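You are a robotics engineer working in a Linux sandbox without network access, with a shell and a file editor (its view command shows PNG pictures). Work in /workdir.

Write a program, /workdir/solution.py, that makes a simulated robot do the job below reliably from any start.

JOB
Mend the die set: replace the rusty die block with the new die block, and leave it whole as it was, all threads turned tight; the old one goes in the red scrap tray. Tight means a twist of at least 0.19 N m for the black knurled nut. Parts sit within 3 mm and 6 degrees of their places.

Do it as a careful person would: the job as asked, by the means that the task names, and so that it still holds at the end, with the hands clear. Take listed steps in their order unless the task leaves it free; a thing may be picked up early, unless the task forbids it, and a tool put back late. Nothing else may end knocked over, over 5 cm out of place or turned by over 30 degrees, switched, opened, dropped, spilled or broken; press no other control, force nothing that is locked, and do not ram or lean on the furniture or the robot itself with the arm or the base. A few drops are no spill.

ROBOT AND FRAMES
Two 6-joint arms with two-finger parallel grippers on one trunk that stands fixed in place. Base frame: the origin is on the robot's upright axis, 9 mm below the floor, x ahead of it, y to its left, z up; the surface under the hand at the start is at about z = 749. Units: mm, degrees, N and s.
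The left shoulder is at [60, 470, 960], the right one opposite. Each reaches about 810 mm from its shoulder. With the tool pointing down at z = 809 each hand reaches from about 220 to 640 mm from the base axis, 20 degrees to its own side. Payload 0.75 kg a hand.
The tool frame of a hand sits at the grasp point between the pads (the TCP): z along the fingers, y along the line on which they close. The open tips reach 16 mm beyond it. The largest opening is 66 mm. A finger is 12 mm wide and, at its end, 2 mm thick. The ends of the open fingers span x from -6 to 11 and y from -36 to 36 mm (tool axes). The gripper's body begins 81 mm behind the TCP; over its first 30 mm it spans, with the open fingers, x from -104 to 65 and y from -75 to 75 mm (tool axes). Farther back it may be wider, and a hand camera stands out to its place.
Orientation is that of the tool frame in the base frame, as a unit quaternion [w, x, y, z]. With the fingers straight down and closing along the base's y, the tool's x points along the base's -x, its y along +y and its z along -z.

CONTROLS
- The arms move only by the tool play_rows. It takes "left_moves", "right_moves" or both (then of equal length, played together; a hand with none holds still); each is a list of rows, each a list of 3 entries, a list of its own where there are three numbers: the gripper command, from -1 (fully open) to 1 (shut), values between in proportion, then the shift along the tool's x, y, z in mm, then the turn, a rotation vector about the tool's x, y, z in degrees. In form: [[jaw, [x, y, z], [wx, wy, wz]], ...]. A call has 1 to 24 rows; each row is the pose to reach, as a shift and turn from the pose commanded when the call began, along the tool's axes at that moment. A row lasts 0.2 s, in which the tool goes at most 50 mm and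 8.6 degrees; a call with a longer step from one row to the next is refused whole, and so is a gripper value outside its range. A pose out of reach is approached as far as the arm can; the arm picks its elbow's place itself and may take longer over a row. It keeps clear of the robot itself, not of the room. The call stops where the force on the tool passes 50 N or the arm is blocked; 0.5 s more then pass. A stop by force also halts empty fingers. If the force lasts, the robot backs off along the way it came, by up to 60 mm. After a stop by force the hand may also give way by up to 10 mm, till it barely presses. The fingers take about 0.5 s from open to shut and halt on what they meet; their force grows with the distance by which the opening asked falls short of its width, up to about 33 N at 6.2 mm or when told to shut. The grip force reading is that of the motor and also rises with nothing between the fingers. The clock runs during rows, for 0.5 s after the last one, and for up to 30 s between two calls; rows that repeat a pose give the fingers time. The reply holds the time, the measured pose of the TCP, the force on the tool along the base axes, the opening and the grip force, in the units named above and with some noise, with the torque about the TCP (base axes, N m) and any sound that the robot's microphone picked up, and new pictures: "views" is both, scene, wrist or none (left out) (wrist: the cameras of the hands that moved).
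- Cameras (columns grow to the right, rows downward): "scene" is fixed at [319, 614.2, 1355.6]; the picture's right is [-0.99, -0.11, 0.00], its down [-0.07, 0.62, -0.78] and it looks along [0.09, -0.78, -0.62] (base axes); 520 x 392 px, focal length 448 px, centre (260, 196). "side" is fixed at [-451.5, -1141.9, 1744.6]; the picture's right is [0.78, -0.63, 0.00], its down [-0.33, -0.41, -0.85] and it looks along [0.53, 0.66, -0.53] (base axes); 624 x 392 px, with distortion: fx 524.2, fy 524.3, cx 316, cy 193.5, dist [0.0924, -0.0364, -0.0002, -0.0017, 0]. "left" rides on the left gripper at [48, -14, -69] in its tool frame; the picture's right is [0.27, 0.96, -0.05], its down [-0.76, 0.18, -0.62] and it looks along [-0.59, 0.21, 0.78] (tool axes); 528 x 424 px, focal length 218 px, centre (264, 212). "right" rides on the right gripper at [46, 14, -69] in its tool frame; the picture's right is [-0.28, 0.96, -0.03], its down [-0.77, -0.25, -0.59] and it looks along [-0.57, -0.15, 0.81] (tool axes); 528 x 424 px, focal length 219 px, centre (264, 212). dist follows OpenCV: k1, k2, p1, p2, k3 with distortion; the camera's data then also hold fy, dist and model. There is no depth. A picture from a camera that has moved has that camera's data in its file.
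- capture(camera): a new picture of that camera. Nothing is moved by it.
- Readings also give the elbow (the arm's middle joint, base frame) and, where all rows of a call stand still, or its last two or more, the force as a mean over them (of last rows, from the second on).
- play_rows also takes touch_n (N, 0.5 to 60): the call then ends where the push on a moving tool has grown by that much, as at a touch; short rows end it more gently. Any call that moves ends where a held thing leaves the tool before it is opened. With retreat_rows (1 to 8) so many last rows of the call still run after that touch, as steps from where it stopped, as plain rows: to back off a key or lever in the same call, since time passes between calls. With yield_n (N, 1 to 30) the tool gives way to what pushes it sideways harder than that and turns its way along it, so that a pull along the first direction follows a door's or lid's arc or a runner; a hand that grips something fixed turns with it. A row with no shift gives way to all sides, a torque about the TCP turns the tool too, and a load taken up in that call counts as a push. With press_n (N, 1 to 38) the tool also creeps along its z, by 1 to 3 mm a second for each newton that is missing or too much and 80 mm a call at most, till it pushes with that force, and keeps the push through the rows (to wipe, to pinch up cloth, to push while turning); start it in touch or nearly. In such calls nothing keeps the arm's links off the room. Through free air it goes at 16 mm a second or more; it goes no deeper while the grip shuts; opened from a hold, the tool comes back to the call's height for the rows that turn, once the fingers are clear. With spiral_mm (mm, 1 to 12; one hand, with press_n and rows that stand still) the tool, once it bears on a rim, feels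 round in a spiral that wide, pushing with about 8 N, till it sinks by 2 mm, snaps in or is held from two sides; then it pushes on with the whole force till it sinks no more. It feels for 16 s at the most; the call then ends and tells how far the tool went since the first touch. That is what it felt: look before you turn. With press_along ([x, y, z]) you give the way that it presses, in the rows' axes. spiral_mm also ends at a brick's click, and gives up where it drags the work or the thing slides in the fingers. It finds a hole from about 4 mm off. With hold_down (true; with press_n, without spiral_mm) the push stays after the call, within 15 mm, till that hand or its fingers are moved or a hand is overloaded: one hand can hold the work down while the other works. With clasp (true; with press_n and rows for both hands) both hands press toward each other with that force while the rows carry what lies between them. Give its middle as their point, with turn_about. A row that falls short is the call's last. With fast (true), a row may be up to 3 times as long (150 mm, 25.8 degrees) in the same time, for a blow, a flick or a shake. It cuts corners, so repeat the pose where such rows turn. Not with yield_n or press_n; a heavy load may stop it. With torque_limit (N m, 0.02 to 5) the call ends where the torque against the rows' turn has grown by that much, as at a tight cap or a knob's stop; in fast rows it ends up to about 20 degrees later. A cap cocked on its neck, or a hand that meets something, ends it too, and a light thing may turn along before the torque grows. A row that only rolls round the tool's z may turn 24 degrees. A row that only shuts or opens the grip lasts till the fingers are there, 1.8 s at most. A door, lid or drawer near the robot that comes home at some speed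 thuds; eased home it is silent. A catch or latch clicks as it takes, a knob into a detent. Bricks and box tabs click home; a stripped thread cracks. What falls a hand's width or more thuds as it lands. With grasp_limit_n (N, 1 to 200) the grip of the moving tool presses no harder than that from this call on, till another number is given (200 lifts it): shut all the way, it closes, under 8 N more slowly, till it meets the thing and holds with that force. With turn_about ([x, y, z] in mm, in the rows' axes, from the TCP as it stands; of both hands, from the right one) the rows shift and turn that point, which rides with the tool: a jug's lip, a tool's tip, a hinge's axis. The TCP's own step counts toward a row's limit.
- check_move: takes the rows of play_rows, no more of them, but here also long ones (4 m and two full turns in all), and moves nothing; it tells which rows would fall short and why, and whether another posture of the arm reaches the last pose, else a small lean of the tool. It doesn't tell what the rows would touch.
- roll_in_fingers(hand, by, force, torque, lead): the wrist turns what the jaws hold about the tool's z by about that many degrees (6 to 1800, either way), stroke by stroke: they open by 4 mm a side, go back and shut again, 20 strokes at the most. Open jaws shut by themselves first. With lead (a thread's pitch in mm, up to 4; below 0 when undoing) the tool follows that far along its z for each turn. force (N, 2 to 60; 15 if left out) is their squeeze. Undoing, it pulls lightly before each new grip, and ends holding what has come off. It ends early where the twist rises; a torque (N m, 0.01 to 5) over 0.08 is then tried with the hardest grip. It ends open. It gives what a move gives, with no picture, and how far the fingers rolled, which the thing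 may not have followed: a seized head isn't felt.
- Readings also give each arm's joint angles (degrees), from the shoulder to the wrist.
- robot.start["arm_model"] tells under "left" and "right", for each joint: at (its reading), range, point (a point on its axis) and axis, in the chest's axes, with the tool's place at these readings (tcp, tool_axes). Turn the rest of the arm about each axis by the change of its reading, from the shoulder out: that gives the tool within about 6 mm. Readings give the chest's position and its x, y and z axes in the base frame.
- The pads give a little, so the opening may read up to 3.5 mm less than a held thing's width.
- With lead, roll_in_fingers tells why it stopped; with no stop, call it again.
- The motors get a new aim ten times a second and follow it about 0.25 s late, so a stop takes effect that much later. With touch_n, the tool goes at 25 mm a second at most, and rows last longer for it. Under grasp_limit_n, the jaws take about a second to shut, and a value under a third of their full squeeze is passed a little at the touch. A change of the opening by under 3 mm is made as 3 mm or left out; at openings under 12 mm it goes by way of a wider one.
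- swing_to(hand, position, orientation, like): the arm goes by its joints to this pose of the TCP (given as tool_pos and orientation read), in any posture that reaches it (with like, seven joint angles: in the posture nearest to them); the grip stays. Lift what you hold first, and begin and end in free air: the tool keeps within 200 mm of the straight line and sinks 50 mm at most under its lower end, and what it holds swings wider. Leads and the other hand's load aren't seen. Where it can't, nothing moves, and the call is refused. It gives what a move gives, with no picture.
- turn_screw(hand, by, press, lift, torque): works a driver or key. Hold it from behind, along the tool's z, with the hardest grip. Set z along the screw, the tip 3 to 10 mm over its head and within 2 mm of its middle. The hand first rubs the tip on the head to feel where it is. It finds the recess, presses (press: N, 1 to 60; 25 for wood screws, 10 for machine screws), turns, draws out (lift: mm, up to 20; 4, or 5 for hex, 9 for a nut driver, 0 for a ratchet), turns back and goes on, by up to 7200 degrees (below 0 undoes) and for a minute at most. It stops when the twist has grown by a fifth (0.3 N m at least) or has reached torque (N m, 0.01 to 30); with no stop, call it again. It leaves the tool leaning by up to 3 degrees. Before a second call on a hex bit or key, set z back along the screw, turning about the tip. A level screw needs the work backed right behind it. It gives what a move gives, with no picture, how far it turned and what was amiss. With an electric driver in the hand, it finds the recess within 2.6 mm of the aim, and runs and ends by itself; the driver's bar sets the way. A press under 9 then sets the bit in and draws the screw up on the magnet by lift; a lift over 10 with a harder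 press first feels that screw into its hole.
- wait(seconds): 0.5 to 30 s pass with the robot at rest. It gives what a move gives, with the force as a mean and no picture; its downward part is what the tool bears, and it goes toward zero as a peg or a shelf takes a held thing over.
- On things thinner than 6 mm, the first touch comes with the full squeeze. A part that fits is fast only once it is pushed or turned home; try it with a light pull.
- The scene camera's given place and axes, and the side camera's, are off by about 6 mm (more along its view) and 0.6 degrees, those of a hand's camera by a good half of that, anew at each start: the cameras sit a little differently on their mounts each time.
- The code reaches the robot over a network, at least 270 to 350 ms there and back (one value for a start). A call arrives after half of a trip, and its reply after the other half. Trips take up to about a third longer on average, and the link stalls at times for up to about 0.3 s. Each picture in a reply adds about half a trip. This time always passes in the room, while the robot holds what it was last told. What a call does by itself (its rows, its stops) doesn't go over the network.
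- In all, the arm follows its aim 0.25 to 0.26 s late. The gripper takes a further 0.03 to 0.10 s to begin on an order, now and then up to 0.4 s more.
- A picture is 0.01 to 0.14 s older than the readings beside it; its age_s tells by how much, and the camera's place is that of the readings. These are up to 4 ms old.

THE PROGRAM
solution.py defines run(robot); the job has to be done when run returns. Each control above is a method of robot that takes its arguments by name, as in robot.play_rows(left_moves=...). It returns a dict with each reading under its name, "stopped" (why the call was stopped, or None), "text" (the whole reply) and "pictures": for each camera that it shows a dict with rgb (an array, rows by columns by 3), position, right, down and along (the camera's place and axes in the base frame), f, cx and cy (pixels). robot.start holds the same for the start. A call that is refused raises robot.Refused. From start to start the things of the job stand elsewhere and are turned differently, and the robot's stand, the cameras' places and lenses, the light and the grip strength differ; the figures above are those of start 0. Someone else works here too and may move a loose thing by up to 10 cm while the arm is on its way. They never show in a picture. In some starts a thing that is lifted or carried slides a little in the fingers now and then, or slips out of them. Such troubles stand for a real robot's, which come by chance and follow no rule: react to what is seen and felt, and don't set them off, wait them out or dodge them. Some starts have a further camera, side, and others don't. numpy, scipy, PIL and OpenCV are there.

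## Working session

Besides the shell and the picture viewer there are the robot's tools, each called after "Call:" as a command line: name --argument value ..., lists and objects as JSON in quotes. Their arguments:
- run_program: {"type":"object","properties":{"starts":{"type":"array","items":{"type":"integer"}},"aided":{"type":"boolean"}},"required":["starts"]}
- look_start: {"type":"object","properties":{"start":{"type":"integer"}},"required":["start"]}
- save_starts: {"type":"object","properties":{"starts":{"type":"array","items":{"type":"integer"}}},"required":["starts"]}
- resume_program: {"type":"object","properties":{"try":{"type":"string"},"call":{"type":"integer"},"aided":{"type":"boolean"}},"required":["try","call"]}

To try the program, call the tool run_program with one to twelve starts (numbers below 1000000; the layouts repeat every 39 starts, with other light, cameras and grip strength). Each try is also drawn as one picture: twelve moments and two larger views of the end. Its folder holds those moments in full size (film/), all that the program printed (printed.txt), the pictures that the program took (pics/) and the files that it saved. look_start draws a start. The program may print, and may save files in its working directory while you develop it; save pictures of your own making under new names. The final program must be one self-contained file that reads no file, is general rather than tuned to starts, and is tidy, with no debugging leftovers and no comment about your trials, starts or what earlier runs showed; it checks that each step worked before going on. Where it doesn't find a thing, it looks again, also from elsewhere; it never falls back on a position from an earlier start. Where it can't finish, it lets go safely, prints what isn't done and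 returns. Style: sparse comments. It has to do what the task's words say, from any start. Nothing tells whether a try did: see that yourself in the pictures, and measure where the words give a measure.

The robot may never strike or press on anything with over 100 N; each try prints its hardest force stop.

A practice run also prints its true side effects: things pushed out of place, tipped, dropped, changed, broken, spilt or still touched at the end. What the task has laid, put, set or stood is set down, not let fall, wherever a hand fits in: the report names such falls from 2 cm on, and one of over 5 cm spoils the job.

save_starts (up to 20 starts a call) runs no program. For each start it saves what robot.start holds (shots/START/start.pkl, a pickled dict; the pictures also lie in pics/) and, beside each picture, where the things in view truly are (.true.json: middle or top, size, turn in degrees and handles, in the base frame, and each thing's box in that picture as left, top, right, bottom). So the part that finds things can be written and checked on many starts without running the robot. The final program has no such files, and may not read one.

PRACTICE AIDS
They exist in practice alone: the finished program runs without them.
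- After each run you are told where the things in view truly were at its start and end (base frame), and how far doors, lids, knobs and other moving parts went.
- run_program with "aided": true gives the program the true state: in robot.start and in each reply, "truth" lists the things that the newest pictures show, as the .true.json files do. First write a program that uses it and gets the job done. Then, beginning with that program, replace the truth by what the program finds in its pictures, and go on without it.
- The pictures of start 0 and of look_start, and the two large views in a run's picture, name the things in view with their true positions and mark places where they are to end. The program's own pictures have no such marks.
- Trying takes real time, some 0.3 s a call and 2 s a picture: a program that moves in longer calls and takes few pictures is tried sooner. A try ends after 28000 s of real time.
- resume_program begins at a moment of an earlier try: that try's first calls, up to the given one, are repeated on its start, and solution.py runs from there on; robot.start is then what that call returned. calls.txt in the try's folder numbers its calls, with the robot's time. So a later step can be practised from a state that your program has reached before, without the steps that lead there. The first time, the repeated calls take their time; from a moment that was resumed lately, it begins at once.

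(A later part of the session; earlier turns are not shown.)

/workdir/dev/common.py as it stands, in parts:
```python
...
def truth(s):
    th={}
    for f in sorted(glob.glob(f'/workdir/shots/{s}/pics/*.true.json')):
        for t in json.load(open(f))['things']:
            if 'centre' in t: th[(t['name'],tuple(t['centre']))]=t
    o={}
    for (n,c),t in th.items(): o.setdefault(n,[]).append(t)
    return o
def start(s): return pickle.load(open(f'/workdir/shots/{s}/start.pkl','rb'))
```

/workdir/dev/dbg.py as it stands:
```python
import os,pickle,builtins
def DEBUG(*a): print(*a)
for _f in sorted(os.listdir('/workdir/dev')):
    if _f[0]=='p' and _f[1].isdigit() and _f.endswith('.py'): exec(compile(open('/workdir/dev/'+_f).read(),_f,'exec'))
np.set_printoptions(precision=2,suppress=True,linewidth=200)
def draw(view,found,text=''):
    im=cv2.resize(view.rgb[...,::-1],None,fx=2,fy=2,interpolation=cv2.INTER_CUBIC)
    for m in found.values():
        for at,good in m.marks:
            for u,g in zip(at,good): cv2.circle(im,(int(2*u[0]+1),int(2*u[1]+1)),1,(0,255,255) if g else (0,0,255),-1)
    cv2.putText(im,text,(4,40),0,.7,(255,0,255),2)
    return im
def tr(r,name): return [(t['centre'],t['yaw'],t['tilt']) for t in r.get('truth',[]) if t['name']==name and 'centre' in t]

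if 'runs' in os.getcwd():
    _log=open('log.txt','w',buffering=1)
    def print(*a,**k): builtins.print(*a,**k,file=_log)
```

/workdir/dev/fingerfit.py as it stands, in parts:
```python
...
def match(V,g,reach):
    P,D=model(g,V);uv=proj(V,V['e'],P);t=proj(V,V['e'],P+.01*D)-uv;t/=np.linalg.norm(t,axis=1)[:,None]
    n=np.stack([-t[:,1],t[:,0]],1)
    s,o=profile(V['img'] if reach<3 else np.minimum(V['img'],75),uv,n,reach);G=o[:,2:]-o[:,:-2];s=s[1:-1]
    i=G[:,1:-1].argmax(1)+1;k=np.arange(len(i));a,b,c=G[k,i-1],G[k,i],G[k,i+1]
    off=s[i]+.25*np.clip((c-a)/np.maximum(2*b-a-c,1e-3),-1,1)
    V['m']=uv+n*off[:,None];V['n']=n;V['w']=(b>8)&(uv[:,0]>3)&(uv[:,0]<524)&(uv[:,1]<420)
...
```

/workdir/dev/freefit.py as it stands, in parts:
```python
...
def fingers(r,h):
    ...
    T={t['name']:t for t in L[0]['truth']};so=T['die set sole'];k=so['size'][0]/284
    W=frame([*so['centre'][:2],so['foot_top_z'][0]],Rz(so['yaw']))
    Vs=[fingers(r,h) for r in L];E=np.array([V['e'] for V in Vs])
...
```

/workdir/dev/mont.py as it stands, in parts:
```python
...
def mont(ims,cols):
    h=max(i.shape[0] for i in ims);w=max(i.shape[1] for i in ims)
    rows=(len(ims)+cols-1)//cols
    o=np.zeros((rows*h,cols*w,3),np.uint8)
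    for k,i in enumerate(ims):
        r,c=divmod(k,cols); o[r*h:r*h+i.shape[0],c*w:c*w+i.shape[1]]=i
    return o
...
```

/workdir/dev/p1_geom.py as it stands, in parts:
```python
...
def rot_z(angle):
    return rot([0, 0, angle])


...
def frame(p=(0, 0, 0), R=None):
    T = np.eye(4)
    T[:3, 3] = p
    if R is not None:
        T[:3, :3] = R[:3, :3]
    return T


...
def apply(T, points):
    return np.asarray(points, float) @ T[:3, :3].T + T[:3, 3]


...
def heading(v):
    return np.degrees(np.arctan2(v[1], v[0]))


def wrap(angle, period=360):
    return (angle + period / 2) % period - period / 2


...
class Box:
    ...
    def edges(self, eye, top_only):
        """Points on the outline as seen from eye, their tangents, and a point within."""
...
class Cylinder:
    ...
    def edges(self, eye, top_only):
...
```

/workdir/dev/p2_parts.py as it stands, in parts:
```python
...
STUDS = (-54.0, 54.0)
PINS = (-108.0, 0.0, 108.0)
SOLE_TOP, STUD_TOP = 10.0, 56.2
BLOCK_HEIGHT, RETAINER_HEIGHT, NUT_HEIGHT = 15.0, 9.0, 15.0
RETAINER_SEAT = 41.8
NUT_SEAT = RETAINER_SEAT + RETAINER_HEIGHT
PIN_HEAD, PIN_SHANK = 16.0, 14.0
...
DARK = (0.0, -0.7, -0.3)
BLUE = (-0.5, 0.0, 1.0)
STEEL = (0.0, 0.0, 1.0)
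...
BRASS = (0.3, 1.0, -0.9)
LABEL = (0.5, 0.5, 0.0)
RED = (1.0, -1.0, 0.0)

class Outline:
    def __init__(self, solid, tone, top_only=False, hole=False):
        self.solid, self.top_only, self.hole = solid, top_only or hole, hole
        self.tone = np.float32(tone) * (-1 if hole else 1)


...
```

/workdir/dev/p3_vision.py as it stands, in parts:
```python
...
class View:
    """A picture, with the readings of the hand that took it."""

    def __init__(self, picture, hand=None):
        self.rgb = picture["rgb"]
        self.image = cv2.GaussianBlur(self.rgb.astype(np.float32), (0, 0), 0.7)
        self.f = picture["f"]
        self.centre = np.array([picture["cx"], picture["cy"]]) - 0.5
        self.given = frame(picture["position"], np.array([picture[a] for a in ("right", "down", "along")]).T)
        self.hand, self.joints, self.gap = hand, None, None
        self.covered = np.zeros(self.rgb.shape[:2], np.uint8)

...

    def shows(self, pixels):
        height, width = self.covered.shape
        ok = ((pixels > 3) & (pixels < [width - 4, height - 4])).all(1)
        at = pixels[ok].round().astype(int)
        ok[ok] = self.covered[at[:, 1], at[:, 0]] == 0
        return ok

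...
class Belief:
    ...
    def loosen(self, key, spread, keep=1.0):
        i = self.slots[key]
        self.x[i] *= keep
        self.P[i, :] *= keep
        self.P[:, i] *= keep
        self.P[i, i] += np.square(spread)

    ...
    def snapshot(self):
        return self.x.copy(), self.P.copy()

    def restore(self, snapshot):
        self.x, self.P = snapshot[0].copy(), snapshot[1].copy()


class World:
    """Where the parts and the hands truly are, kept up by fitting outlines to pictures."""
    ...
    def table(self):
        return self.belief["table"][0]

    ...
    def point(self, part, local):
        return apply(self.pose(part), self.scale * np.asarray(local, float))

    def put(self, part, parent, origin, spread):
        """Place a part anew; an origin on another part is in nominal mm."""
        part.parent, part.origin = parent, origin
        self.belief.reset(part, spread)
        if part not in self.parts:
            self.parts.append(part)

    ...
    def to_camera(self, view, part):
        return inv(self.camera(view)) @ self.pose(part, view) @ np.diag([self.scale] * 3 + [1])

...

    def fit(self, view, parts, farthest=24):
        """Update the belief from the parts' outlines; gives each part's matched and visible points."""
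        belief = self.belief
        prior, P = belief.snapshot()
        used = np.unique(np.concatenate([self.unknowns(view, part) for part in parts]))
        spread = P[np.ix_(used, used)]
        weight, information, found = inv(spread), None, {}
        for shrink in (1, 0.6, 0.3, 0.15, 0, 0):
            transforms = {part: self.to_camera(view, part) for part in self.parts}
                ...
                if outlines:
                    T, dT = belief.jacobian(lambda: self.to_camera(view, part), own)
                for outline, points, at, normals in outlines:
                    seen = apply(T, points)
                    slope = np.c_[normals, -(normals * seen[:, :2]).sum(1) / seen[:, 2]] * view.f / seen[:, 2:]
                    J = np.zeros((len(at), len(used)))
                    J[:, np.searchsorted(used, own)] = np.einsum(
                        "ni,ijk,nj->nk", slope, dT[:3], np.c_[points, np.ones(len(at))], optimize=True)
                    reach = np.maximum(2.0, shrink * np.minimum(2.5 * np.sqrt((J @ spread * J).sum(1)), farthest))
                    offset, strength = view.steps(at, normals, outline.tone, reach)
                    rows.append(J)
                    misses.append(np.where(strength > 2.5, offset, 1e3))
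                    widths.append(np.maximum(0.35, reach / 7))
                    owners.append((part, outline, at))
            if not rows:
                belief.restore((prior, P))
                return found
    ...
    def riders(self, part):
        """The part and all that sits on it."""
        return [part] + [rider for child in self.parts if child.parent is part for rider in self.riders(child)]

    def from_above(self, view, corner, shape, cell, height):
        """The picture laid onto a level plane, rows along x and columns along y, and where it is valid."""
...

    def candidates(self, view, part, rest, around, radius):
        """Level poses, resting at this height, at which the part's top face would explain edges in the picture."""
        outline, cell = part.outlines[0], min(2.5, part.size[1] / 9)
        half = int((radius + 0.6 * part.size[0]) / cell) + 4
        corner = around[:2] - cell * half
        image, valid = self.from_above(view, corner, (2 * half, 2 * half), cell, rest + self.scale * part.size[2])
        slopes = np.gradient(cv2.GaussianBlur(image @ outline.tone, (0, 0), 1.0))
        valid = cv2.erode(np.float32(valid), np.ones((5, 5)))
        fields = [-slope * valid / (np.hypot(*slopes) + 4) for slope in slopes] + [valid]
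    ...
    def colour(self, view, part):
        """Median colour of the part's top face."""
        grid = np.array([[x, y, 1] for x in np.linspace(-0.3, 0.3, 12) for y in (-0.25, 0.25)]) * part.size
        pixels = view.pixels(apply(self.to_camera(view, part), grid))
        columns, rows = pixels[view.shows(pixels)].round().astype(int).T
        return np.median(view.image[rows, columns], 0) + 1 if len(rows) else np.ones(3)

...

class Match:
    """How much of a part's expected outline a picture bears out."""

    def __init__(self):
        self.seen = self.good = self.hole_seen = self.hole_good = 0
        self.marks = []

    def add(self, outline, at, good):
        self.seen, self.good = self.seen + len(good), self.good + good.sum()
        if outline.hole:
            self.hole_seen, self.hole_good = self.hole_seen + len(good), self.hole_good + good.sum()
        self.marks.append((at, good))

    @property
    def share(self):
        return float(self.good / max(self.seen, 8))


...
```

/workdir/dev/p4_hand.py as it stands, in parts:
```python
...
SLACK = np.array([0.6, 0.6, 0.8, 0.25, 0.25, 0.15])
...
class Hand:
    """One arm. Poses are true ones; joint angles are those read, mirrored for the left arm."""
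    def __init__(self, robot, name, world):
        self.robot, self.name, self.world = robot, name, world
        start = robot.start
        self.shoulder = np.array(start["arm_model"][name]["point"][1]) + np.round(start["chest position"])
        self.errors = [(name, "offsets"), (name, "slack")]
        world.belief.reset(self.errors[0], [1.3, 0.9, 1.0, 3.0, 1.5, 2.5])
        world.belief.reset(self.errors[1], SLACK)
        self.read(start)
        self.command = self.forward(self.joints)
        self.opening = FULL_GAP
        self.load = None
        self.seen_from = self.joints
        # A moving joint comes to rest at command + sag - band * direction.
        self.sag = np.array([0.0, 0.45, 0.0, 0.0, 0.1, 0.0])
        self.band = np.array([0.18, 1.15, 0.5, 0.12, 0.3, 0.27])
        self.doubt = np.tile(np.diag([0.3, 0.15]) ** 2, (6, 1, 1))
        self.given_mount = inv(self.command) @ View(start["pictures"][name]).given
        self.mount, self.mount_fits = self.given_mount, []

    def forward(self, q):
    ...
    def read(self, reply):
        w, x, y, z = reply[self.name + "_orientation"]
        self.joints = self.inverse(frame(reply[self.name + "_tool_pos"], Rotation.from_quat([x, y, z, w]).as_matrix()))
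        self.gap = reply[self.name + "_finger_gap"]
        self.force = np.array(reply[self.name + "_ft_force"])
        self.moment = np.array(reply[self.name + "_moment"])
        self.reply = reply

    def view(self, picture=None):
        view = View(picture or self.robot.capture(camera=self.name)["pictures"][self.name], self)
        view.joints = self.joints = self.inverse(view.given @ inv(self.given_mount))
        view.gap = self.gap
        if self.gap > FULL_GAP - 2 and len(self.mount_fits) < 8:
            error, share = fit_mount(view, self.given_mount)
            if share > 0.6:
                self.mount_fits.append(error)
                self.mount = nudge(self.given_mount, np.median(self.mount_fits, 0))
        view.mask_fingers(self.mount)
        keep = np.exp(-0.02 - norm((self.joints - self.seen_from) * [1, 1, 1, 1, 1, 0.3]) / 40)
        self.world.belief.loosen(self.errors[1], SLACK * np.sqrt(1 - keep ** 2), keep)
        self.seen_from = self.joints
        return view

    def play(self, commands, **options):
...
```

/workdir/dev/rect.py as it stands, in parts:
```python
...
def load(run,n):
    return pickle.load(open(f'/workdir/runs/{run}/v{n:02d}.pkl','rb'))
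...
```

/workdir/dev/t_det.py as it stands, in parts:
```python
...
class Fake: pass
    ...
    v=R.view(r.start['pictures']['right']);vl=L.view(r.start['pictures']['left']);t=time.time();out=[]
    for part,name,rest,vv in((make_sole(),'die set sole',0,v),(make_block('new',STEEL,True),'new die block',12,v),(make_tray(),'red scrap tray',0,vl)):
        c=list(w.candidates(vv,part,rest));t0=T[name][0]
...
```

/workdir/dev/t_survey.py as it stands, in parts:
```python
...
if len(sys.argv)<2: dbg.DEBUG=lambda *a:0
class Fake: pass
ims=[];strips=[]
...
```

View /tmp/m.jpg

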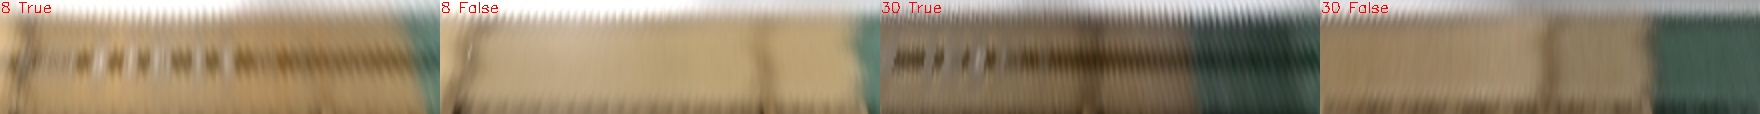

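```bash
cd /workdir && sed -i 's/^class Fake: pass$//' dev/t_survey.py && echo "class Fake: pass" >> dev/dbg.py && python3 dev/t_survey.py >/dev/null; python3 - <<'E'
import sys; sys.path.insert(0,'/workdir/dev')
from dbg import *; from mont import mont
for s in (0,5,7,12,14,26,27,30):
    w,R,V,sole,new=pickle.load(open(f'/tmp/w{s}.pkl','rb'));ret=w.riders(sole)[1]
    def wb(v):
        m=cv2.erode(v.covered,np.ones((25,25)))>0;c=v.image[m];l=c.sum(1);c=c[(l>np.percentile(l,50))&(l<np.percentile(l,90))];return np.median(c/c[:,1:2],0)
    W=np.array([wb(v) for v in V]);m=np.median(W,0)
    def r(v,p): c=w.colour(v,p)/m;return (c/c[1])[::2]
    t=np.median(V[3].image[:100].reshape(-1,3),0)/m
    print(s,'wb',m[::2],W.std(0)[::2],'sole',r(V[3],sole),r(V[4],sole),'ret',r(V[3],ret),r(V[4],ret),'new',r(V[2],new),r(V[6],new),'table',(t/t[1])[::2])
E
```

```text
0 wb [1.05 0.88] [0.02 0.03] sole [0.93 1.08] [0.96 1.14] ret [0.44 2.13] [0.41 2.09] new [0.94 1.15] [0.94 1.16] table [0.79 1.05]
5 wb [1.12 0.76] [0.02 0.04] sole [0.86 1.32] [0.92 1.12] ret [0.48 1.78] [0.39 2.04] new [0.93 1.16] [0.94 1.16] table [0.75 1.02]
7 wb [0.9  1.01] [0.01 0.03] sole [0.99 1.18] [0.96 1.1 ] ret [0.45 1.81] [0.71 1.71] new [1.02 1.05] [1.03 1.  ] table [0.86 0.99]
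12 wb [0.99 0.9 ] [0.01 0.02] sole [0.88 1.18] [0.86 1.16] ret [0.32 2.  ] [0.41 1.93] new [0.97 1.11] [0.98 1.13] table [0.78 1.04]
14 wb [0.78 1.09] [0.02 0.03] sole [0.87 1.12] [0.74 1.17] ret [0.46 1.9 ] [0.66 2.05] new [1.06 1.03] [1.06 1.08] table [0.95 1.05]
26 wb [1.02 0.96] [0.01 0.03] sole [0.85 1.1 ] [0.98 1.04] ret [0.42 1.99] [0.55 1.59] new [0.98 1.07] [0.98 1.04] table [0.75 0.99]
27 wb [0.99 0.83] [0.01 0.02] sole [0.88 1.19] [0.97 1.14] ret [0.41 2.31] [0.68 2.03] new [0.97 1.1 ] [0.96 1.12] table [0.89 1.06]
30 wb [1.02 0.93] [0.02 0.03] sole [0.77 1.2 ] [0.91 1.18] ret [0.48 1.73] [0.42 1.79] new [0.97 1.09] [0.97 1.11] table [0.82 1.01]
```

```bash
cd /workdir && python3 - <<'E'
p='/workdir/dev/p2_parts.py';s=open(p).read()
a=s.index("class Outline:")
s=s[:a].rstrip()+'''

# Least and greatest ratios of red to green and of blue to green.
GREYS = ((0.65, 0.82), (1.25, 1.35))
BLUES = ((0.0, 1.2), (0.9, 9.0))
BROWNS = ((1.3, 0.2), (2.8, 0.95))
YELLOWS = ((0.9, 0.0), (1.6, 0.7))
REDS = ((1.7, 0.3), (99.0, 9.0))


class Outline:
    def __init__(self, solid, tone, top_only=False, hole=False):
        self.solid, self.top_only, self.hole = solid, top_only or hole, hole
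        self.tone = np.float32(tone) * (-1 if hole else 1)


class Part:
    """A rigid thing, placed relative to the table, another part or a hand."""

    def __init__(self, name, size, colours, solids, outlines):
        self.name, self.size, self.colours = name, np.array(size, float), np.array(colours)
        self.solids, self.outlines = solids, outlines
        self.round = size[0] == size[1]
        self.parent = self.origin = None


def holes(places, diameter, z, tone):
    return [Outline(Cylinder(diameter, z, z, x), tone, hole=True) for x in places]


def make_sole():
    plate = Box(283.4, 71.8, 0, SOLE_TOP)
    label = Box(84.5, 12.6, SOLE_TOP, SOLE_TOP + 0.3, y=-24.8)
    studs = [Cylinder(10.6, SOLE_TOP, RETAINER_SEAT, x) for x in STUDS]
    tips = [Cylinder(6, RETAINER_SEAT, STUD_TOP, x) for x in STUDS]
    return Part("die set", (284, 72, SOLE_TOP), GREYS, [plate] + studs + tips,
                [Outline(plate, DARK), Outline(label, LABEL, top_only=True)])


def make_block(name, colours, tone, top_only):
    bar = Box(236, 22, 0, BLOCK_HEIGHT)
    bright = np.maximum(tone, 0)
    bores = holes(STUDS, 11.5, BLOCK_HEIGHT, bright) + holes(PINS, 6.8, BLOCK_HEIGHT, bright)
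    return Part(name, (236, 22, BLOCK_HEIGHT), colours, [bar], [Outline(bar, tone, top_only)] + bores)


def make_retainer():
    bar = Box(244, 22.3, 0, RETAINER_HEIGHT)
    return Part("retainer", (244, 22, RETAINER_HEIGHT), BLUES, [bar],
                [Outline(bar, BLUE, top_only=True)] + holes(STUDS, 6.6, RETAINER_HEIGHT, STEEL))


def make_nut():
    body = Cylinder(25.7, 3, NUT_HEIGHT)
    return Part("nut", (26, 26, NUT_HEIGHT), GREYS, [body],
                [Outline(body, DARK)] + holes([0], 6.2, NUT_HEIGHT, (0.4, 0.4, 0.4)))


def make_pin():
    head, shank = Cylinder(13, 0, PIN_HEAD), Cylinder(6.2, -PIN_SHANK, 0)
    return Part("punch pin", (13, 13, PIN_HEAD), YELLOWS, [head, shank], [Outline(head, BRASS, top_only=True)])


def make_tray():
    shell = Box(290, 130, 0, 35)
    return Part("scrap tray", (290, 130, 35), REDS, [], [Outline(shell, RED)])


'''
open(p,'w').write(s)

p='/workdir/dev/p3_vision.py';s=open(p).read()
a=s.index("    def candidates(");b=s.index("class Match:")
s=s[:a]+'''    def candidates(self, view, part, around, radius, rest):
        """Level poses, resting at this height, at which the part's top face would explain edges in the picture."""
        cell = min(2.5, part.size[1] / 9)
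        inner = int(radius / cell)
        half = inner + int(0.65 * part.size[0] / cell) + 4
        image, valid = self.from_above(view, around[:2] - cell * half, (2 * half, 2 * half), cell,
                                       rest + self.scale * part.size[2])
        valid = cv2.erode(np.float32(valid), np.ones((5, 5)))
        marks = []
        for outline in part.outlines:
            slopes = np.array(np.gradient(cv2.GaussianBlur(image @ outline.tone, (0, 0), 1.0)))
            field = -slopes * valid / (np.hypot(*slopes) + 4)
            points, tangents, within = outline.solid.edges(1e4 * UP, True)
            normals = np.cross(tangents, UP)
            normals *= np.sign((normals * (points - within)).sum(1))[:, None]
            marks += [(point, normal, field) for point, normal in zip(points, normals)]
        points, normals, fields = zip(*marks)
        best, yaws = np.full((2 * inner, 2 * inner), -1.0), np.zeros((2 * inner, 2 * inner))
        for size in self.scale * np.array((0.9, 1, 1.1) if self.belief.spread("scale")[0] > 0.02 else (1,)):
            for yaw in [0] if part.round else np.arange(0, 360, 2.0):
                agreement = seen = 0
                starts = (size / cell * np.array(points) @ rot_z(yaw).T).round().astype(int) + half - inner
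                for (i, j, _), (x, y, _), field in zip(starts, (normals @ rot_z(yaw).T).tolist(), fields):
                    window = np.s_[i:i + 2 * inner, j:j + 2 * inner]
                    agreement += x * field[0][window] + y * field[1][window]
                    seen += valid[window]
                score = agreement / (seen + 0.5 * len(points))
                yaws[score > best] = yaw
                best = np.maximum(best, score)
        for _ in range(8):
            peak = np.unravel_index(best.argmax(), best.shape)
            if best[peak] > 0.12:
                yield frame([*(around[:2] + cell * (np.array(peak) - inner)), rest], rot_z(yaws[peak]))
            cv2.circle(best, (int(peak[1]), int(peak[0])), int(0.12 * part.size[0] / cell) + 4, -1, -1)

    def has_colour(self, view, part):
        """Whether a fair share of the part's top face has the part's colour."""
        grid = np.array([[x, y, 1] for x in np.linspace(-0.25, 0.25, 12) for y in (-0.32, 0.32)]) * part.size
        pixels = view.pixels(apply(self.to_camera(view, part), grid * [1 if part.round else 1.8, 1, 1]))
        columns, rows = pixels[view.shows(pixels)].round().astype(int).T
        colours = view.image[rows, columns] + 2
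        ratios = colours[:, ::2] / colours[:, 1:2]
        return ((ratios > part.colours[0]) & (ratios < part.colours[1])).all(1).sum() > 0.25 * len(rows)

    def find(self, view, part, around, radius, rest=0.0, least=0.6):
        """Search the picture for a loose part with all that sits on it; the belief changes only if it is found."""
        before = best = self.belief.snapshot(), part.parent, part.origin
        spread = [20, 20, 8, 7, 5, 4] if rest else [20, 20, 0.1, 0.1, 0.1, 4]
        most = 0
        for pose in list(self.candidates(view, part, np.asarray(around, float), radius, rest)):
            self.belief.restore(before[0])
            self.put(part, None, pose, spread)
            if self.has_colour(view, part):
                found = self.fit(view, self.riders(part), 14)
                merit = sum(match.good - least * match.seen for rider, match in found.items()
                            if rider is part or not rider.round) - 0.05 * part.size[0]
                DEBUG("cand", part.name, pose[:2, 3].round(), round(heading(pose[:, 0])), [(m.seen, round(m.share, 2), m.hole_seen, int(m.hole_good)) for m in found.values()][:2], round(merit))
                if merit > most:
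                    most, best = merit, (self.belief.snapshot(), None, part.origin)
        self.belief.restore(best[0])
        part.parent, part.origin = best[1:]
        return most > 0


'''+s[b:]
s=s.replace("def fit(self, view, parts, farthest=24):","def fit(self, view, parts, farthest=25):")
s=s.replace("reach = np.maximum(2.0, shrink * np.minimum(2.5 * np.sqrt((J @ spread * J).sum(1)), farthest))",
"""doubt = np.minimum(2.5 * np.sqrt((J @ spread * J).sum(1)), farthest * view.f / seen[:, 2])
                    reach = np.maximum(2.0, shrink * np.minimum(doubt, 24))""")
s=s.replace('''    def __init__(self, picture, hand=None):
        self.rgb = picture["rgb"]
        self.image = cv2.GaussianBlur(self.rgb.astype(np.float32), (0, 0), 0.7)
''','''    def __init__(self, picture, hand):
        self.rgb = picture["rgb"]
        self.image = cv2.GaussianBlur(np.float32(self.rgb / hand.cast), (0, 0), 0.7)
''').replace("self.hand, self.joints, self.gap = hand, None, None","self.hand, self.joints, self.gap = hand, hand.joints, hand.gap")
s=s.replace('''    def shows(self, pixels):''','''    def cast(self):
        """The camera's colour cast, from the slightly warm grey of the fingers."""
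        colours = self.image[cv2.erode(self.covered, np.ones((25, 25))) > 0]
        colours = colours[colours.sum(1) > np.median(colours.sum(1))]
        return np.median(colours / colours[:, 1:2], 0) * [1, 1, 1.1]

    def shows(self, pixels):''')
open(p,'w').write(s)

p='/workdir/dev/p4_hand.py';s=open(p).read()
s=s.replace('''        self.given_mount = inv(self.command) @ View(start["pictures"][name]).given
        self.mount, self.mount_fits = self.given_mount, []
''','''        self.cast = np.ones(3)
        self.given_mount = inv(self.command) @ View(start["pictures"][name], self).given
        self.mount, self.mount_fits = self.given_mount, []
        self.cast = self.view(start["pictures"][name]).cast()
''')
s=s.replace('''        keep = np.exp(-0.02 - norm((self.joints - self.seen_from) * [1, 1, 1, 1, 1, 0.3]) / 40)
        self.world.belief.loosen(self.errors[1], SLACK * np.sqrt(1 - keep ** 2), keep)
        self.seen_from = self.joints
        return view
''','''        return self.attend(view)

    def attend(self, view):
        """Forget as much of the arm's slack as its posture has changed since the last picture used."""
        keep = np.exp(-0.02 - norm((view.joints - self.seen_from) * [1, 1, 1, 1, 1, 0.3]) / 40)
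        self.world.belief.loosen(self.errors[1], SLACK * np.sqrt(1 - keep ** 2), keep)
        self.seen_from = view.joints
        return view
''')
open(p,'w').write(s)
E
cat > dev/p5_plan.py <<'E'
# ---------------------------------------------------------------- room on the table

class Floor:
    """Which cells of the table are known to be bare."""

    CORNER, SHAPE, CELL = np.array([60.0, -780.0]), (230, 400), 3.0

    def __init__(self, world, views, sole):
        home = self.cover(world.pose(sole), world.scale * sole.size, 5)
        ring = self.cover(world.pose(sole), world.scale * sole.size, 70) & ~home
        layers = []
        for view in views:
            image, valid = world.from_above(view, self.CORNER, self.SHAPE, self.CELL, 0)
            image = np.log(cv2.GaussianBlur(image, (0, 0), 0.8) + 15)
            smooth = norm(np.hypot(*np.gradient(image, axis=(0, 1))), axis=2) < 0.06
            layers.append((image[..., ::2] - image[..., 1:2], valid & smooth))
        tint = np.median(np.vstack([tints[valid & ring] for tints, valid in layers]), 0)
        self.bare = home
        for tints, valid in layers:
            alike = np.uint8(valid & (norm(tints - tint, axis=2) < 0.16))
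            count, labels = cv2.connectedComponents(cv2.morphologyEx(alike, cv2.MORPH_OPEN, np.ones((3, 3))), None, 4)
            for label in range(1, count):
                if (ring & (labels == label)).sum() > 20 and norm(np.median(tints[labels == label], 0) - tint) < 0.07:
                    self.bare = self.bare | (labels == label)

    def cover(self, pose, size, margin):
        corners = np.array([[1, 1, 0], [1, -1, 0], [-1, -1, 0], [-1, 1, 0]]) * (size / 2 + margin)
        cells = (apply(pose, corners)[:, :2] - self.CORNER) / self.CELL
        return cv2.fillConvexPoly(np.zeros(self.SHAPE, np.uint8), np.int32(cells[:, ::-1].round()), 1) > 0


E
cat > dev/t_survey.py <<'E'
import sys,time; sys.path.insert(0,'/workdir/dev')
import dbg
from dbg import *; import common; from mont import mont
if len(sys.argv)<2: dbg.DEBUG=lambda *a:0
ims=[]
for s in [int(a) for a in sys.argv[1:]] or (0,5,7,8,12,14,20,26,27,30):
    r=Fake();r.start,log=pickle.load(open(f'/workdir/runs/010_start{s}/log.pkl','rb'));T=common.truth(s);so=T['die set sole'][0];nb=T['new die block'][0]
    w=World();R=Hand(r,'right',w);t=time.time()
    sole,ret,new=make_sole(),make_retainer(),make_block('new',GREYS,STEEL,True);nuts=[make_nut(),make_nut()]
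    for p in(sole,new): w.put(p,None,frame([-5000,0,0]),[20,20,.1,.1,.1,4])
    w.put(ret,sole,frame([0,0,RETAINER_SEAT]),[.3,.3,.2,.2,.1,.2])
    for n,x in zip(nuts,STUDS): w.put(n,sole,frame([x,0,NUT_SEAT+.5]),[.2,.2,.6,.2,.2,.1])
    V=[R.view(l[1]) for l in log[:6]];snap=w.belief.snapshot();print(s,end=' ')
    for v in V[:2]:
        f=w.find(v,sole,[400,-60],240,least=.4);print(f and (w.pose(sole)[:2,3]-so['centre'][:2]).round(),end=' ');w.belief.restore(snap)
    print(w.find(V[3],sole,np.array(so['centre'])+20,80),end=' ')
    for rnd in range(2):
        for i in (3,4,5,0,1,2):
            f=w.fit(R.attend(V[i]),w.riders(sole));print(round(f[sole].share,2),end=' ')
        P=w.pose(sole);print('k %.3f/%.3f'%(w.scale,so['size'][0]/284),P[:3,3]-[*so['centre'][:2],so['foot_top_z'][0]],round(wrap(heading(P[:,0])-so['yaw']),1),round(time.time()-t,1))
        if not rnd: w.belief.P=snap[1].copy()
    print('   new',end='')
    for v in V[:3]: print(w.find(v,new,[430,-380],240,12) and (w.point(new,[0,0,7.5])-nb['centre']).round(),end='')
    print()
    F=Floor(w,V,sole);im,va=w.from_above(V[0],F.CORNER,F.SHAPE,F.CELL,0);im2,_=w.from_above(V[1],F.CORNER,F.SHAPE,F.CELL,0);im[~va]=im2[~va]
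    im=np.clip(im,0,255).astype(np.uint8)[...,::-1].copy();im[F.bare]=im[F.bare]//2+[0,120,0];ims.append(im[::-1,::-1].copy())
    pickle.dump((w,R,V,sole,new),open(f'/tmp/w{s}.pkl','wb'))
cv2.imwrite('/tmp/m.jpg',mont(ims,4))
E
python3 dev/t_survey.py
```

```text
0 [10. -2.] [  9. -17.] True 0.99 0.99 0.98 1.0 0.99 1.0 k 0.991/0.989 [4.84 1.45 2.86] 0.1 11.6
0.99 0.99 0.98 1.0 0.99 1.0 k 0.992/0.989 [5.11 1.53 3.92] 0.0 12.1
   new[3. 2. 6.][0. 4. 9.][5. 1. 5.]
5 [-0. -6.] [ -4. -11.] True 1.0 1.0 1.0 1.0 1.0 0.96 k 1.058/1.053 [-2.38 -2.19 -5.49] -0.4 11.4
1.0 1.0 1.0 1.0 1.0 0.97 k 1.059/1.053 [-2.55 -2.18 -6.64] -0.5 12.0
   new[-4. -1. -6.][-5.  1. -5.][-3. -2. -4.]
7 [8. 9.] [11.  4.] True 0.94 0.91 0.77 0.98 0.99 0.82 k 0.930/0.926 [-1.27  6.33  4.86] 0.5 11.7
0.94 0.91 0.79 0.97 0.99 0.83 k 0.929/0.926 [-1.22  6.12  6.87] 0.5 12.2
   new[-5. 11. 14.][-7.  9. 12.][-0.  6.  7.]
8 [ 15. -18.] [  4. -38.] True 1.0 0.99 0.98 0.98 0.97 0.85 k 1.007/1.011 [16.69 -7.44 -2.  ] -0.6 10.2
1.0 1.0 0.98 0.98 0.98 0.85 k 1.007/1.011 [16.54 -6.89 -2.64] -0.5 10.7
   new[12. -7.  0.][12. -6.  1.][10. -8.  0.]
12 [-8.  3.] [  10. -208.] True 1.0 0.99 1.0 0.99 0.98 1.0 k 1.020/1.021 [-1.43  3.73 -5.12] 0.5 11.5
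1.0 0.99 1.0 0.99 0.98 1.0 k 1.020/1.021 [-1.87  3.71 -6.11] 0.4 12.0
   new[-1.  4. -4.][-2.  6. -3.][-2.  3. -4.]
14 [-13.   4.] [-13.   6.] True 1.0 1.0 0.95 0.73 0.96 0.89 k 0.971/0.965 [ 0.02 -1.98 -0.99] 0.6 11.0
1.0 1.0 0.95 0.73 0.96 0.89 k 0.970/0.965 [ 0.06 -2.39 -0.8 ] 0.6 11.4
   new[-2. -5.  1.][-3. -4.  2.][-3. -3. -3.]
20 [326. -61.] [-1. -1.] True 1.0 0.98 0.8 0.0 0.97 0.0 k 0.961/0.958 [ 6.33 -5.47 -0.32] 0.2 11.0
1.0 0.99 0.8 0.0 0.96 0.0 k 0.960/0.958 [ 5.49 -5.71 -0.14] 0.1 11.4
   new[ 5. -5.  0.][ 4. -5. -0.][ 3. -6.  3.]
26 [3. 1.] [-5. -8.] True 1.0 1.0 1.0 1.0 0.99 1.0 k 0.952/0.951 [-3.52  2.03 -1.42] -0.0 12.0
1.0 1.0 1.0 1.0 0.99 1.0 k 0.953/0.951 [-2.99  2.4  -1.58] 0.0 12.6
   new[-5.  4.  0.][-6.  6.  2.][-4.  3.  1.]
27 [ 6. -1.] [  4. -10.] True 1.0 0.98 0.91 0.98 1.0 0.76 k 1.037/1.032 [ 7.82 -3.43  1.61] -0.0 11.9
1.0 0.98 0.91 0.98 1.0 0.76 k 1.038/1.032 [ 7.92 -2.79  1.67] 0.0 12.5
   new[ 7. -5.  2.][ 8. -4.  2.][ 8. -4.  2.]
30 [ -7. -12.] [-20. -26.] True 0.98 1.0 0.99 0.99 0.98 0.83 k 0.942/0.940 [ 3.98 -0.97 -4.03] -0.3 11.7
0.98 1.0 0.99 0.99 0.98 0.86 k 0.942/0.940 [ 4.22 -0.99 -5.32] -0.2 12.2
   new[ 3. -3. -3.][ 3. -2. -3.][ 3. -2. -4.]
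```

View /tmp/m.jpg

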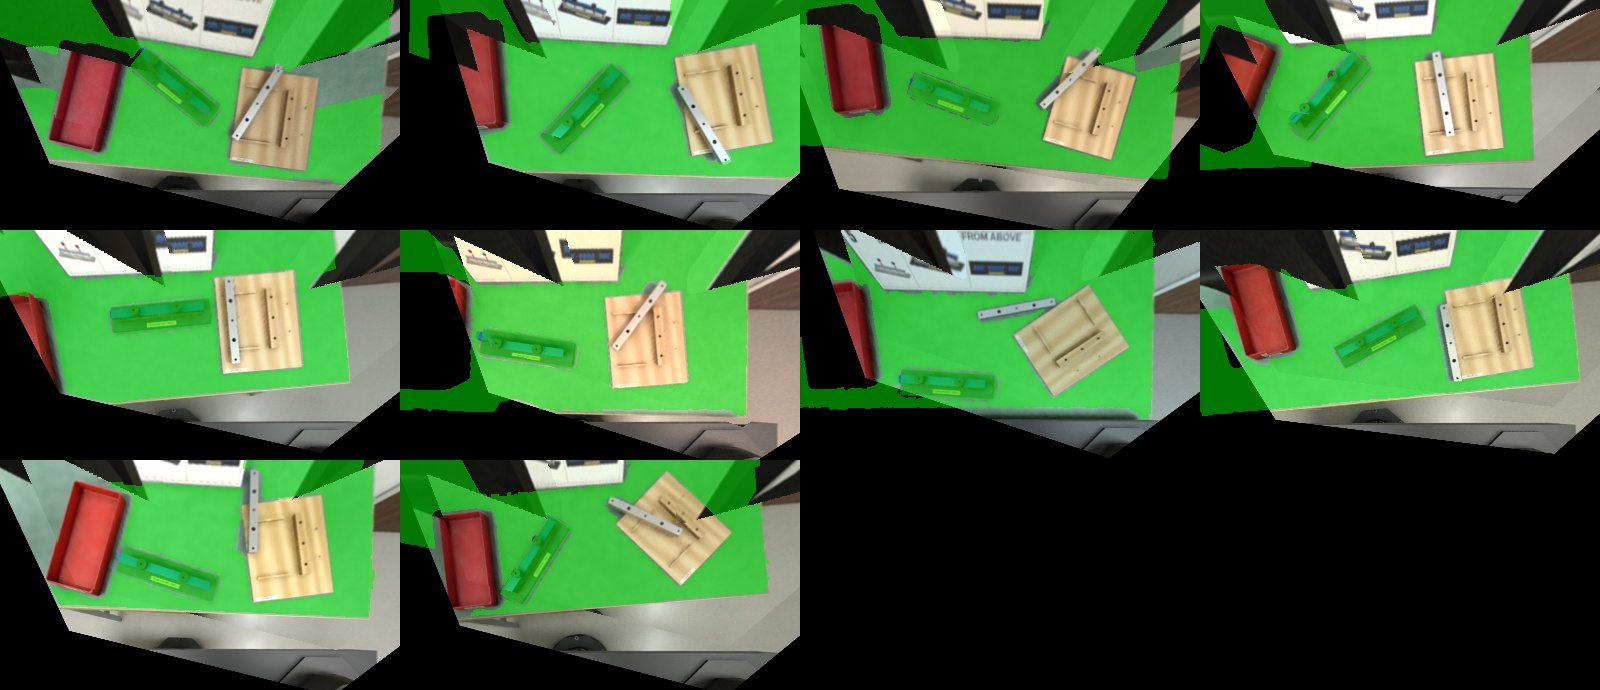

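```bash
cd /workdir && cat > dev/p5_plan.py <<'E'
# ---------------------------------------------------------------- room on the table

REACH = 565.0

# The room that each thing needs, with the fingers round it: discs as x, y and radius.
SOLE_ROOM = [(x, y, 0) for x in np.linspace(-142, 142, 15) for y in (-36, -12, 12, 36)]
BAR_ROOM = [(x, 0, 14) for x in np.linspace(-111, 111, 13)] + [(0, 0, 30)]
NUT_ROOM = [(0, 0, 28)]


def as_place(pose):
    return np.r_[pose[:2, 3], heading(pose[:, 0])]


def spots(places, offsets):
    """Where local offsets lie for each of many places (x, y, yaw), as complex numbers."""
    return places[:, :1] + 1j * places[:, 1:2] + np.exp(1j * np.radians(places[:, 2:])) * np.asarray(offsets)


def stretch(hand, places, offsets):
    return abs(spots(places, offsets) - complex(*hand.shoulder[:2]))


class Table:
    """A map of the bare table, and the choice of places on it."""

    CORNER, SHAPE, CELL = np.array([60.0, -780.0]), (230, 400), 3.0

    def __init__(self, world, views, sole, left, right):
        self.world, self.left, self.right = world, left, right
        self.random = np.random.default_rng(0)
        self.home = as_place(world.pose(sole))
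        ring = self.cover(self.home, SOLE_ROOM, 70) & ~self.cover(self.home, SOLE_ROOM, 20)
        layers = []
        for view in views:
            image, valid = world.from_above(view, self.CORNER, self.SHAPE, self.CELL, 0)
            image = np.log(cv2.GaussianBlur(image, (0, 0), 0.8) + 15)
            smooth = norm(np.hypot(*np.gradient(image, axis=(0, 1))), axis=2) < 0.06
            layers.append((image[..., ::2] - image[..., 1:2], valid & smooth))
        tint = np.median(np.vstack([tints[valid & ring] for tints, valid in layers]), 0)
        bare = np.zeros(self.SHAPE, np.uint8)
        corners = self.cells(spots(self.home[None], world.scale * np.array([142 + 36j, 142 - 36j, -142 - 36j, -142 + 36j])))
        cv2.fillConvexPoly(bare, np.int32(np.vstack(corners[::-1]).T), 1)
        for tints, valid in layers:
            alike = np.uint8(valid & (norm(tints - tint, axis=2) < 0.16))
            count, labels = cv2.connectedComponents(cv2.morphologyEx(alike, cv2.MORPH_OPEN, np.ones((3, 3))), None, 4)
            for patch in (labels == label for label in range(1, count)):
                if (ring & patch).sum() > 20 and norm(np.median(tints[patch], 0) - tint) < 0.07:
                    bare |= patch
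        closed = cv2.morphologyEx(bare, cv2.MORPH_CLOSE, cv2.getStructuringElement(cv2.MORPH_ELLIPSE, (9, 9)))
        self.bare = (bare | closed & self.cover(self.home, SOLE_ROOM, 22)) > 0

    def cells(self, points):
        return tuple(np.clip((values - corner) / self.CELL, 0, size - 1).round().astype(int)
                     for values, corner, size in zip((points.real, points.imag), self.CORNER, self.SHAPE))

    def discs(self, places, room):
        room = self.world.scale * np.array(room)
        return self.cells(spots(places, room[:, 0] + 1j * room[:, 1])), room[:, 2]

    def cover(self, place, room, margin=0.0):
        (rows, columns), radii = self.discs(place[None], room)
        mask = np.zeros(self.SHAPE, np.uint8)
        for row, column, radius in zip(rows[0], columns[0], radii):
            cv2.circle(mask, (int(column), int(row)), round((radius + margin) / self.CELL), 1, -1)
        return mask > 0

    def clearance(self, places, room, taken=()):
        bare = np.uint8(self.bare)
        for place, its_room in taken:
            bare[self.cover(place, its_room)] = 0
        distance = cv2.distanceTransform(bare, cv2.DIST_L2, 5) - cv2.distanceTransform(1 - bare, cv2.DIST_L2, 5)
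        cells, radii = self.discs(places, room)
        return (self.CELL * distance[cells] - radii).min(1)

    def parking(self, room, taken, both_hands=False, count=12000):
        """The best place beside the things listed as taken, the die set first, and its merit."""
        places = self.random.uniform([200, -720, -180], [600, 120, 180], (count, 3))
        merit = 8 * np.minimum(self.clearance(places, room, taken) - 18, 0)
        merit -= 0.1 * norm(places[:, :2] - taken[0][0][:2], axis=1)
        reach = stretch(self.right, places, [0])[:, 0]
        merit -= 10 * np.maximum(reach - REACH, 0) + 10 * np.maximum(280 - reach, 0)
        # The gripper's body must also clear what stands at the back of the table.
        merit += 4 * np.minimum(self.clearance(places + [55, 0, 0], NUT_ROOM), 0) * (places[:, 0] > 440)
        if both_hands:
            merit -= 10 * np.maximum(stretch(self.left, places, [-80, 80]).min(1) - REACH, 0)
            merit -= 10 * np.maximum(stretch(self.right, places, PINS).max(1) - REACH - 45, 0)
        return places[merit.argmax()], merit.max()

    def work_place(self, askew):
        """Where to slide the die set so that the right hand reaches all of it and its parts find room."""
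        moves = self.random.normal(0, [70, 70, 25], (6000, 3))
        moves[0] = 0
        places = self.home + moves
        merit = -0.3 * norm(moves * [1, 1, 2], axis=1) - 20 * moves.any(1)
        merit -= 10 * np.maximum(stretch(self.right, places, STUDS).max(1) - REACH + 8, 0)
        merit -= 10 * np.maximum(stretch(self.right, places, PINS).max(1) - REACH - 40, 0)
        wrists = [-170, 0, 170]
        merit -= 10 * np.maximum(np.min([np.maximum(stretch(hand, places, wrists), stretch(hand, places[:1], wrists))
                                         for hand in (self.left, self.right)], (0, 2)) - REACH, 0)
        at_home = min(self.clearance(places[:1], SOLE_ROOM)[0], 15)
        for t in (0.25, 0.5, 0.75, 1.0):
            lack = self.clearance(self.home + t * moves, SOLE_ROOM) - at_home * (1 - t) - 15 * t
            merit += 6 * np.minimum(lack, 0) * moves.any(1)
        if askew:
            outward = np.angle(spots(places, [0])[:, 0] - complex(*self.right.shoulder[:2]), deg=True)
            merit -= 20 * np.maximum(25 - abs(wrap(places[:, 2] - outward, 180)), 0)
        order = np.argsort(-merit)
        shortlist = np.r_[order[:20], order[20:600:20]]
        for i in shortlist:
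            taken = [(places[i], SOLE_ROOM)]
            for room in (BAR_ROOM, BAR_ROOM, NUT_ROOM, NUT_ROOM):
                place, gain = self.parking(room, taken, len(taken) == 1, 6000)
                taken.append((place, room))
                merit[i] += gain
        return places[shortlist[merit[shortlist].argmax()]]


E
cat > dev/t_plan.py <<'E'
import sys,time; sys.path.insert(0,'/workdir/dev')
from dbg import *; from mont import mont
ims=[]
for s in (0,5,7,8,12,14,20,26,27,30):
    w,R,V,sole,new=pickle.load(open(f'/tmp/w{s}.pkl','rb'));L=Hand(R.robot,'left',w);t=time.time()
    F=Table(w,V,sole,L,R);p=F.work_place(False);taken=[(p,SOLE_ROOM)];g=[]
    for room in (BAR_ROOM, BAR_ROOM, NUT_ROOM, NUT_ROOM):
        place,gain=F.parking(room,taken,len(taken)==1);g.append((round(gain),round(F.clearance(place[None],room,taken)[0])));taken.append((place,room))
    print(s,(p-F.home).round(),stretch(R,p[None],STUDS).round(),g,round(time.time()-t,1))
    im=np.zeros((*F.SHAPE,3),np.uint8);im[F.bare]=(90,160,90);im[F.cover(F.home,SOLE_ROOM,3)]=(200,200,200)
    for (pl,room),c in zip(taken,((0,0,0),(0,100,220),(255,80,0),(40,40,40),(40,40,40))): im[F.cover(pl,room,3*(room is SOLE_ROOM))]=c
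    ims.append(im[::-1,::-1].copy())
cv2.imwrite('/tmp/m.png',mont(ims,4))
E
python3 dev/t_plan.py
```

```text
0 [-71. -15.  -4.] [[551. 443.]] [(-11, 18), (-9, 19), (-15, 19), (-18, 18)] 0.8
5 [-11.  -6.   5.] [[470. 486.]] [(-12, 18), (-9, 21), (-16, 20), (-17, 21)] 0.7
7 [-38. -56.  12.] [[555. 468.]] [(-9, 25), (-10, 21), (-17, 19), (-24, 17)] 0.7
8 [-57. -99. -35.] [[554. 493.]] [(-24, 16), (-71, 15), (-10, 19), (-22, 17)] 0.7
12 [-100.   -9.   -4.] [[555. 474.]] [(-13, 17), (-23, 16), (-16, 21), (-46, 18)] 0.7
14 [-37. -84.  18.] [[554. 478.]] [(-10, 18), (-44, 21), (-8, 18), (-13, 20)] 0.7
20 [-8.  2.  6.] [[543. 448.]] [(-10, 26), (-30, 17), (-18, 20), (-44, 19)] 0.7
26 [-23.   3.  -4.] [[515. 475.]] [(-10, 19), (-9, 19), (-13, 19), (-17, 19)] 0.7
27 [ 34. -61.   5.] [[542. 456.]] [(-12, 18), (-47, 18), (-8, 19), (-14, 18)] 0.7
30 [-22. -94. -38.] [[556. 509.]] [(-71, 10), (-54, 23), (-15, 19), (-22, 18)] 0.7
```

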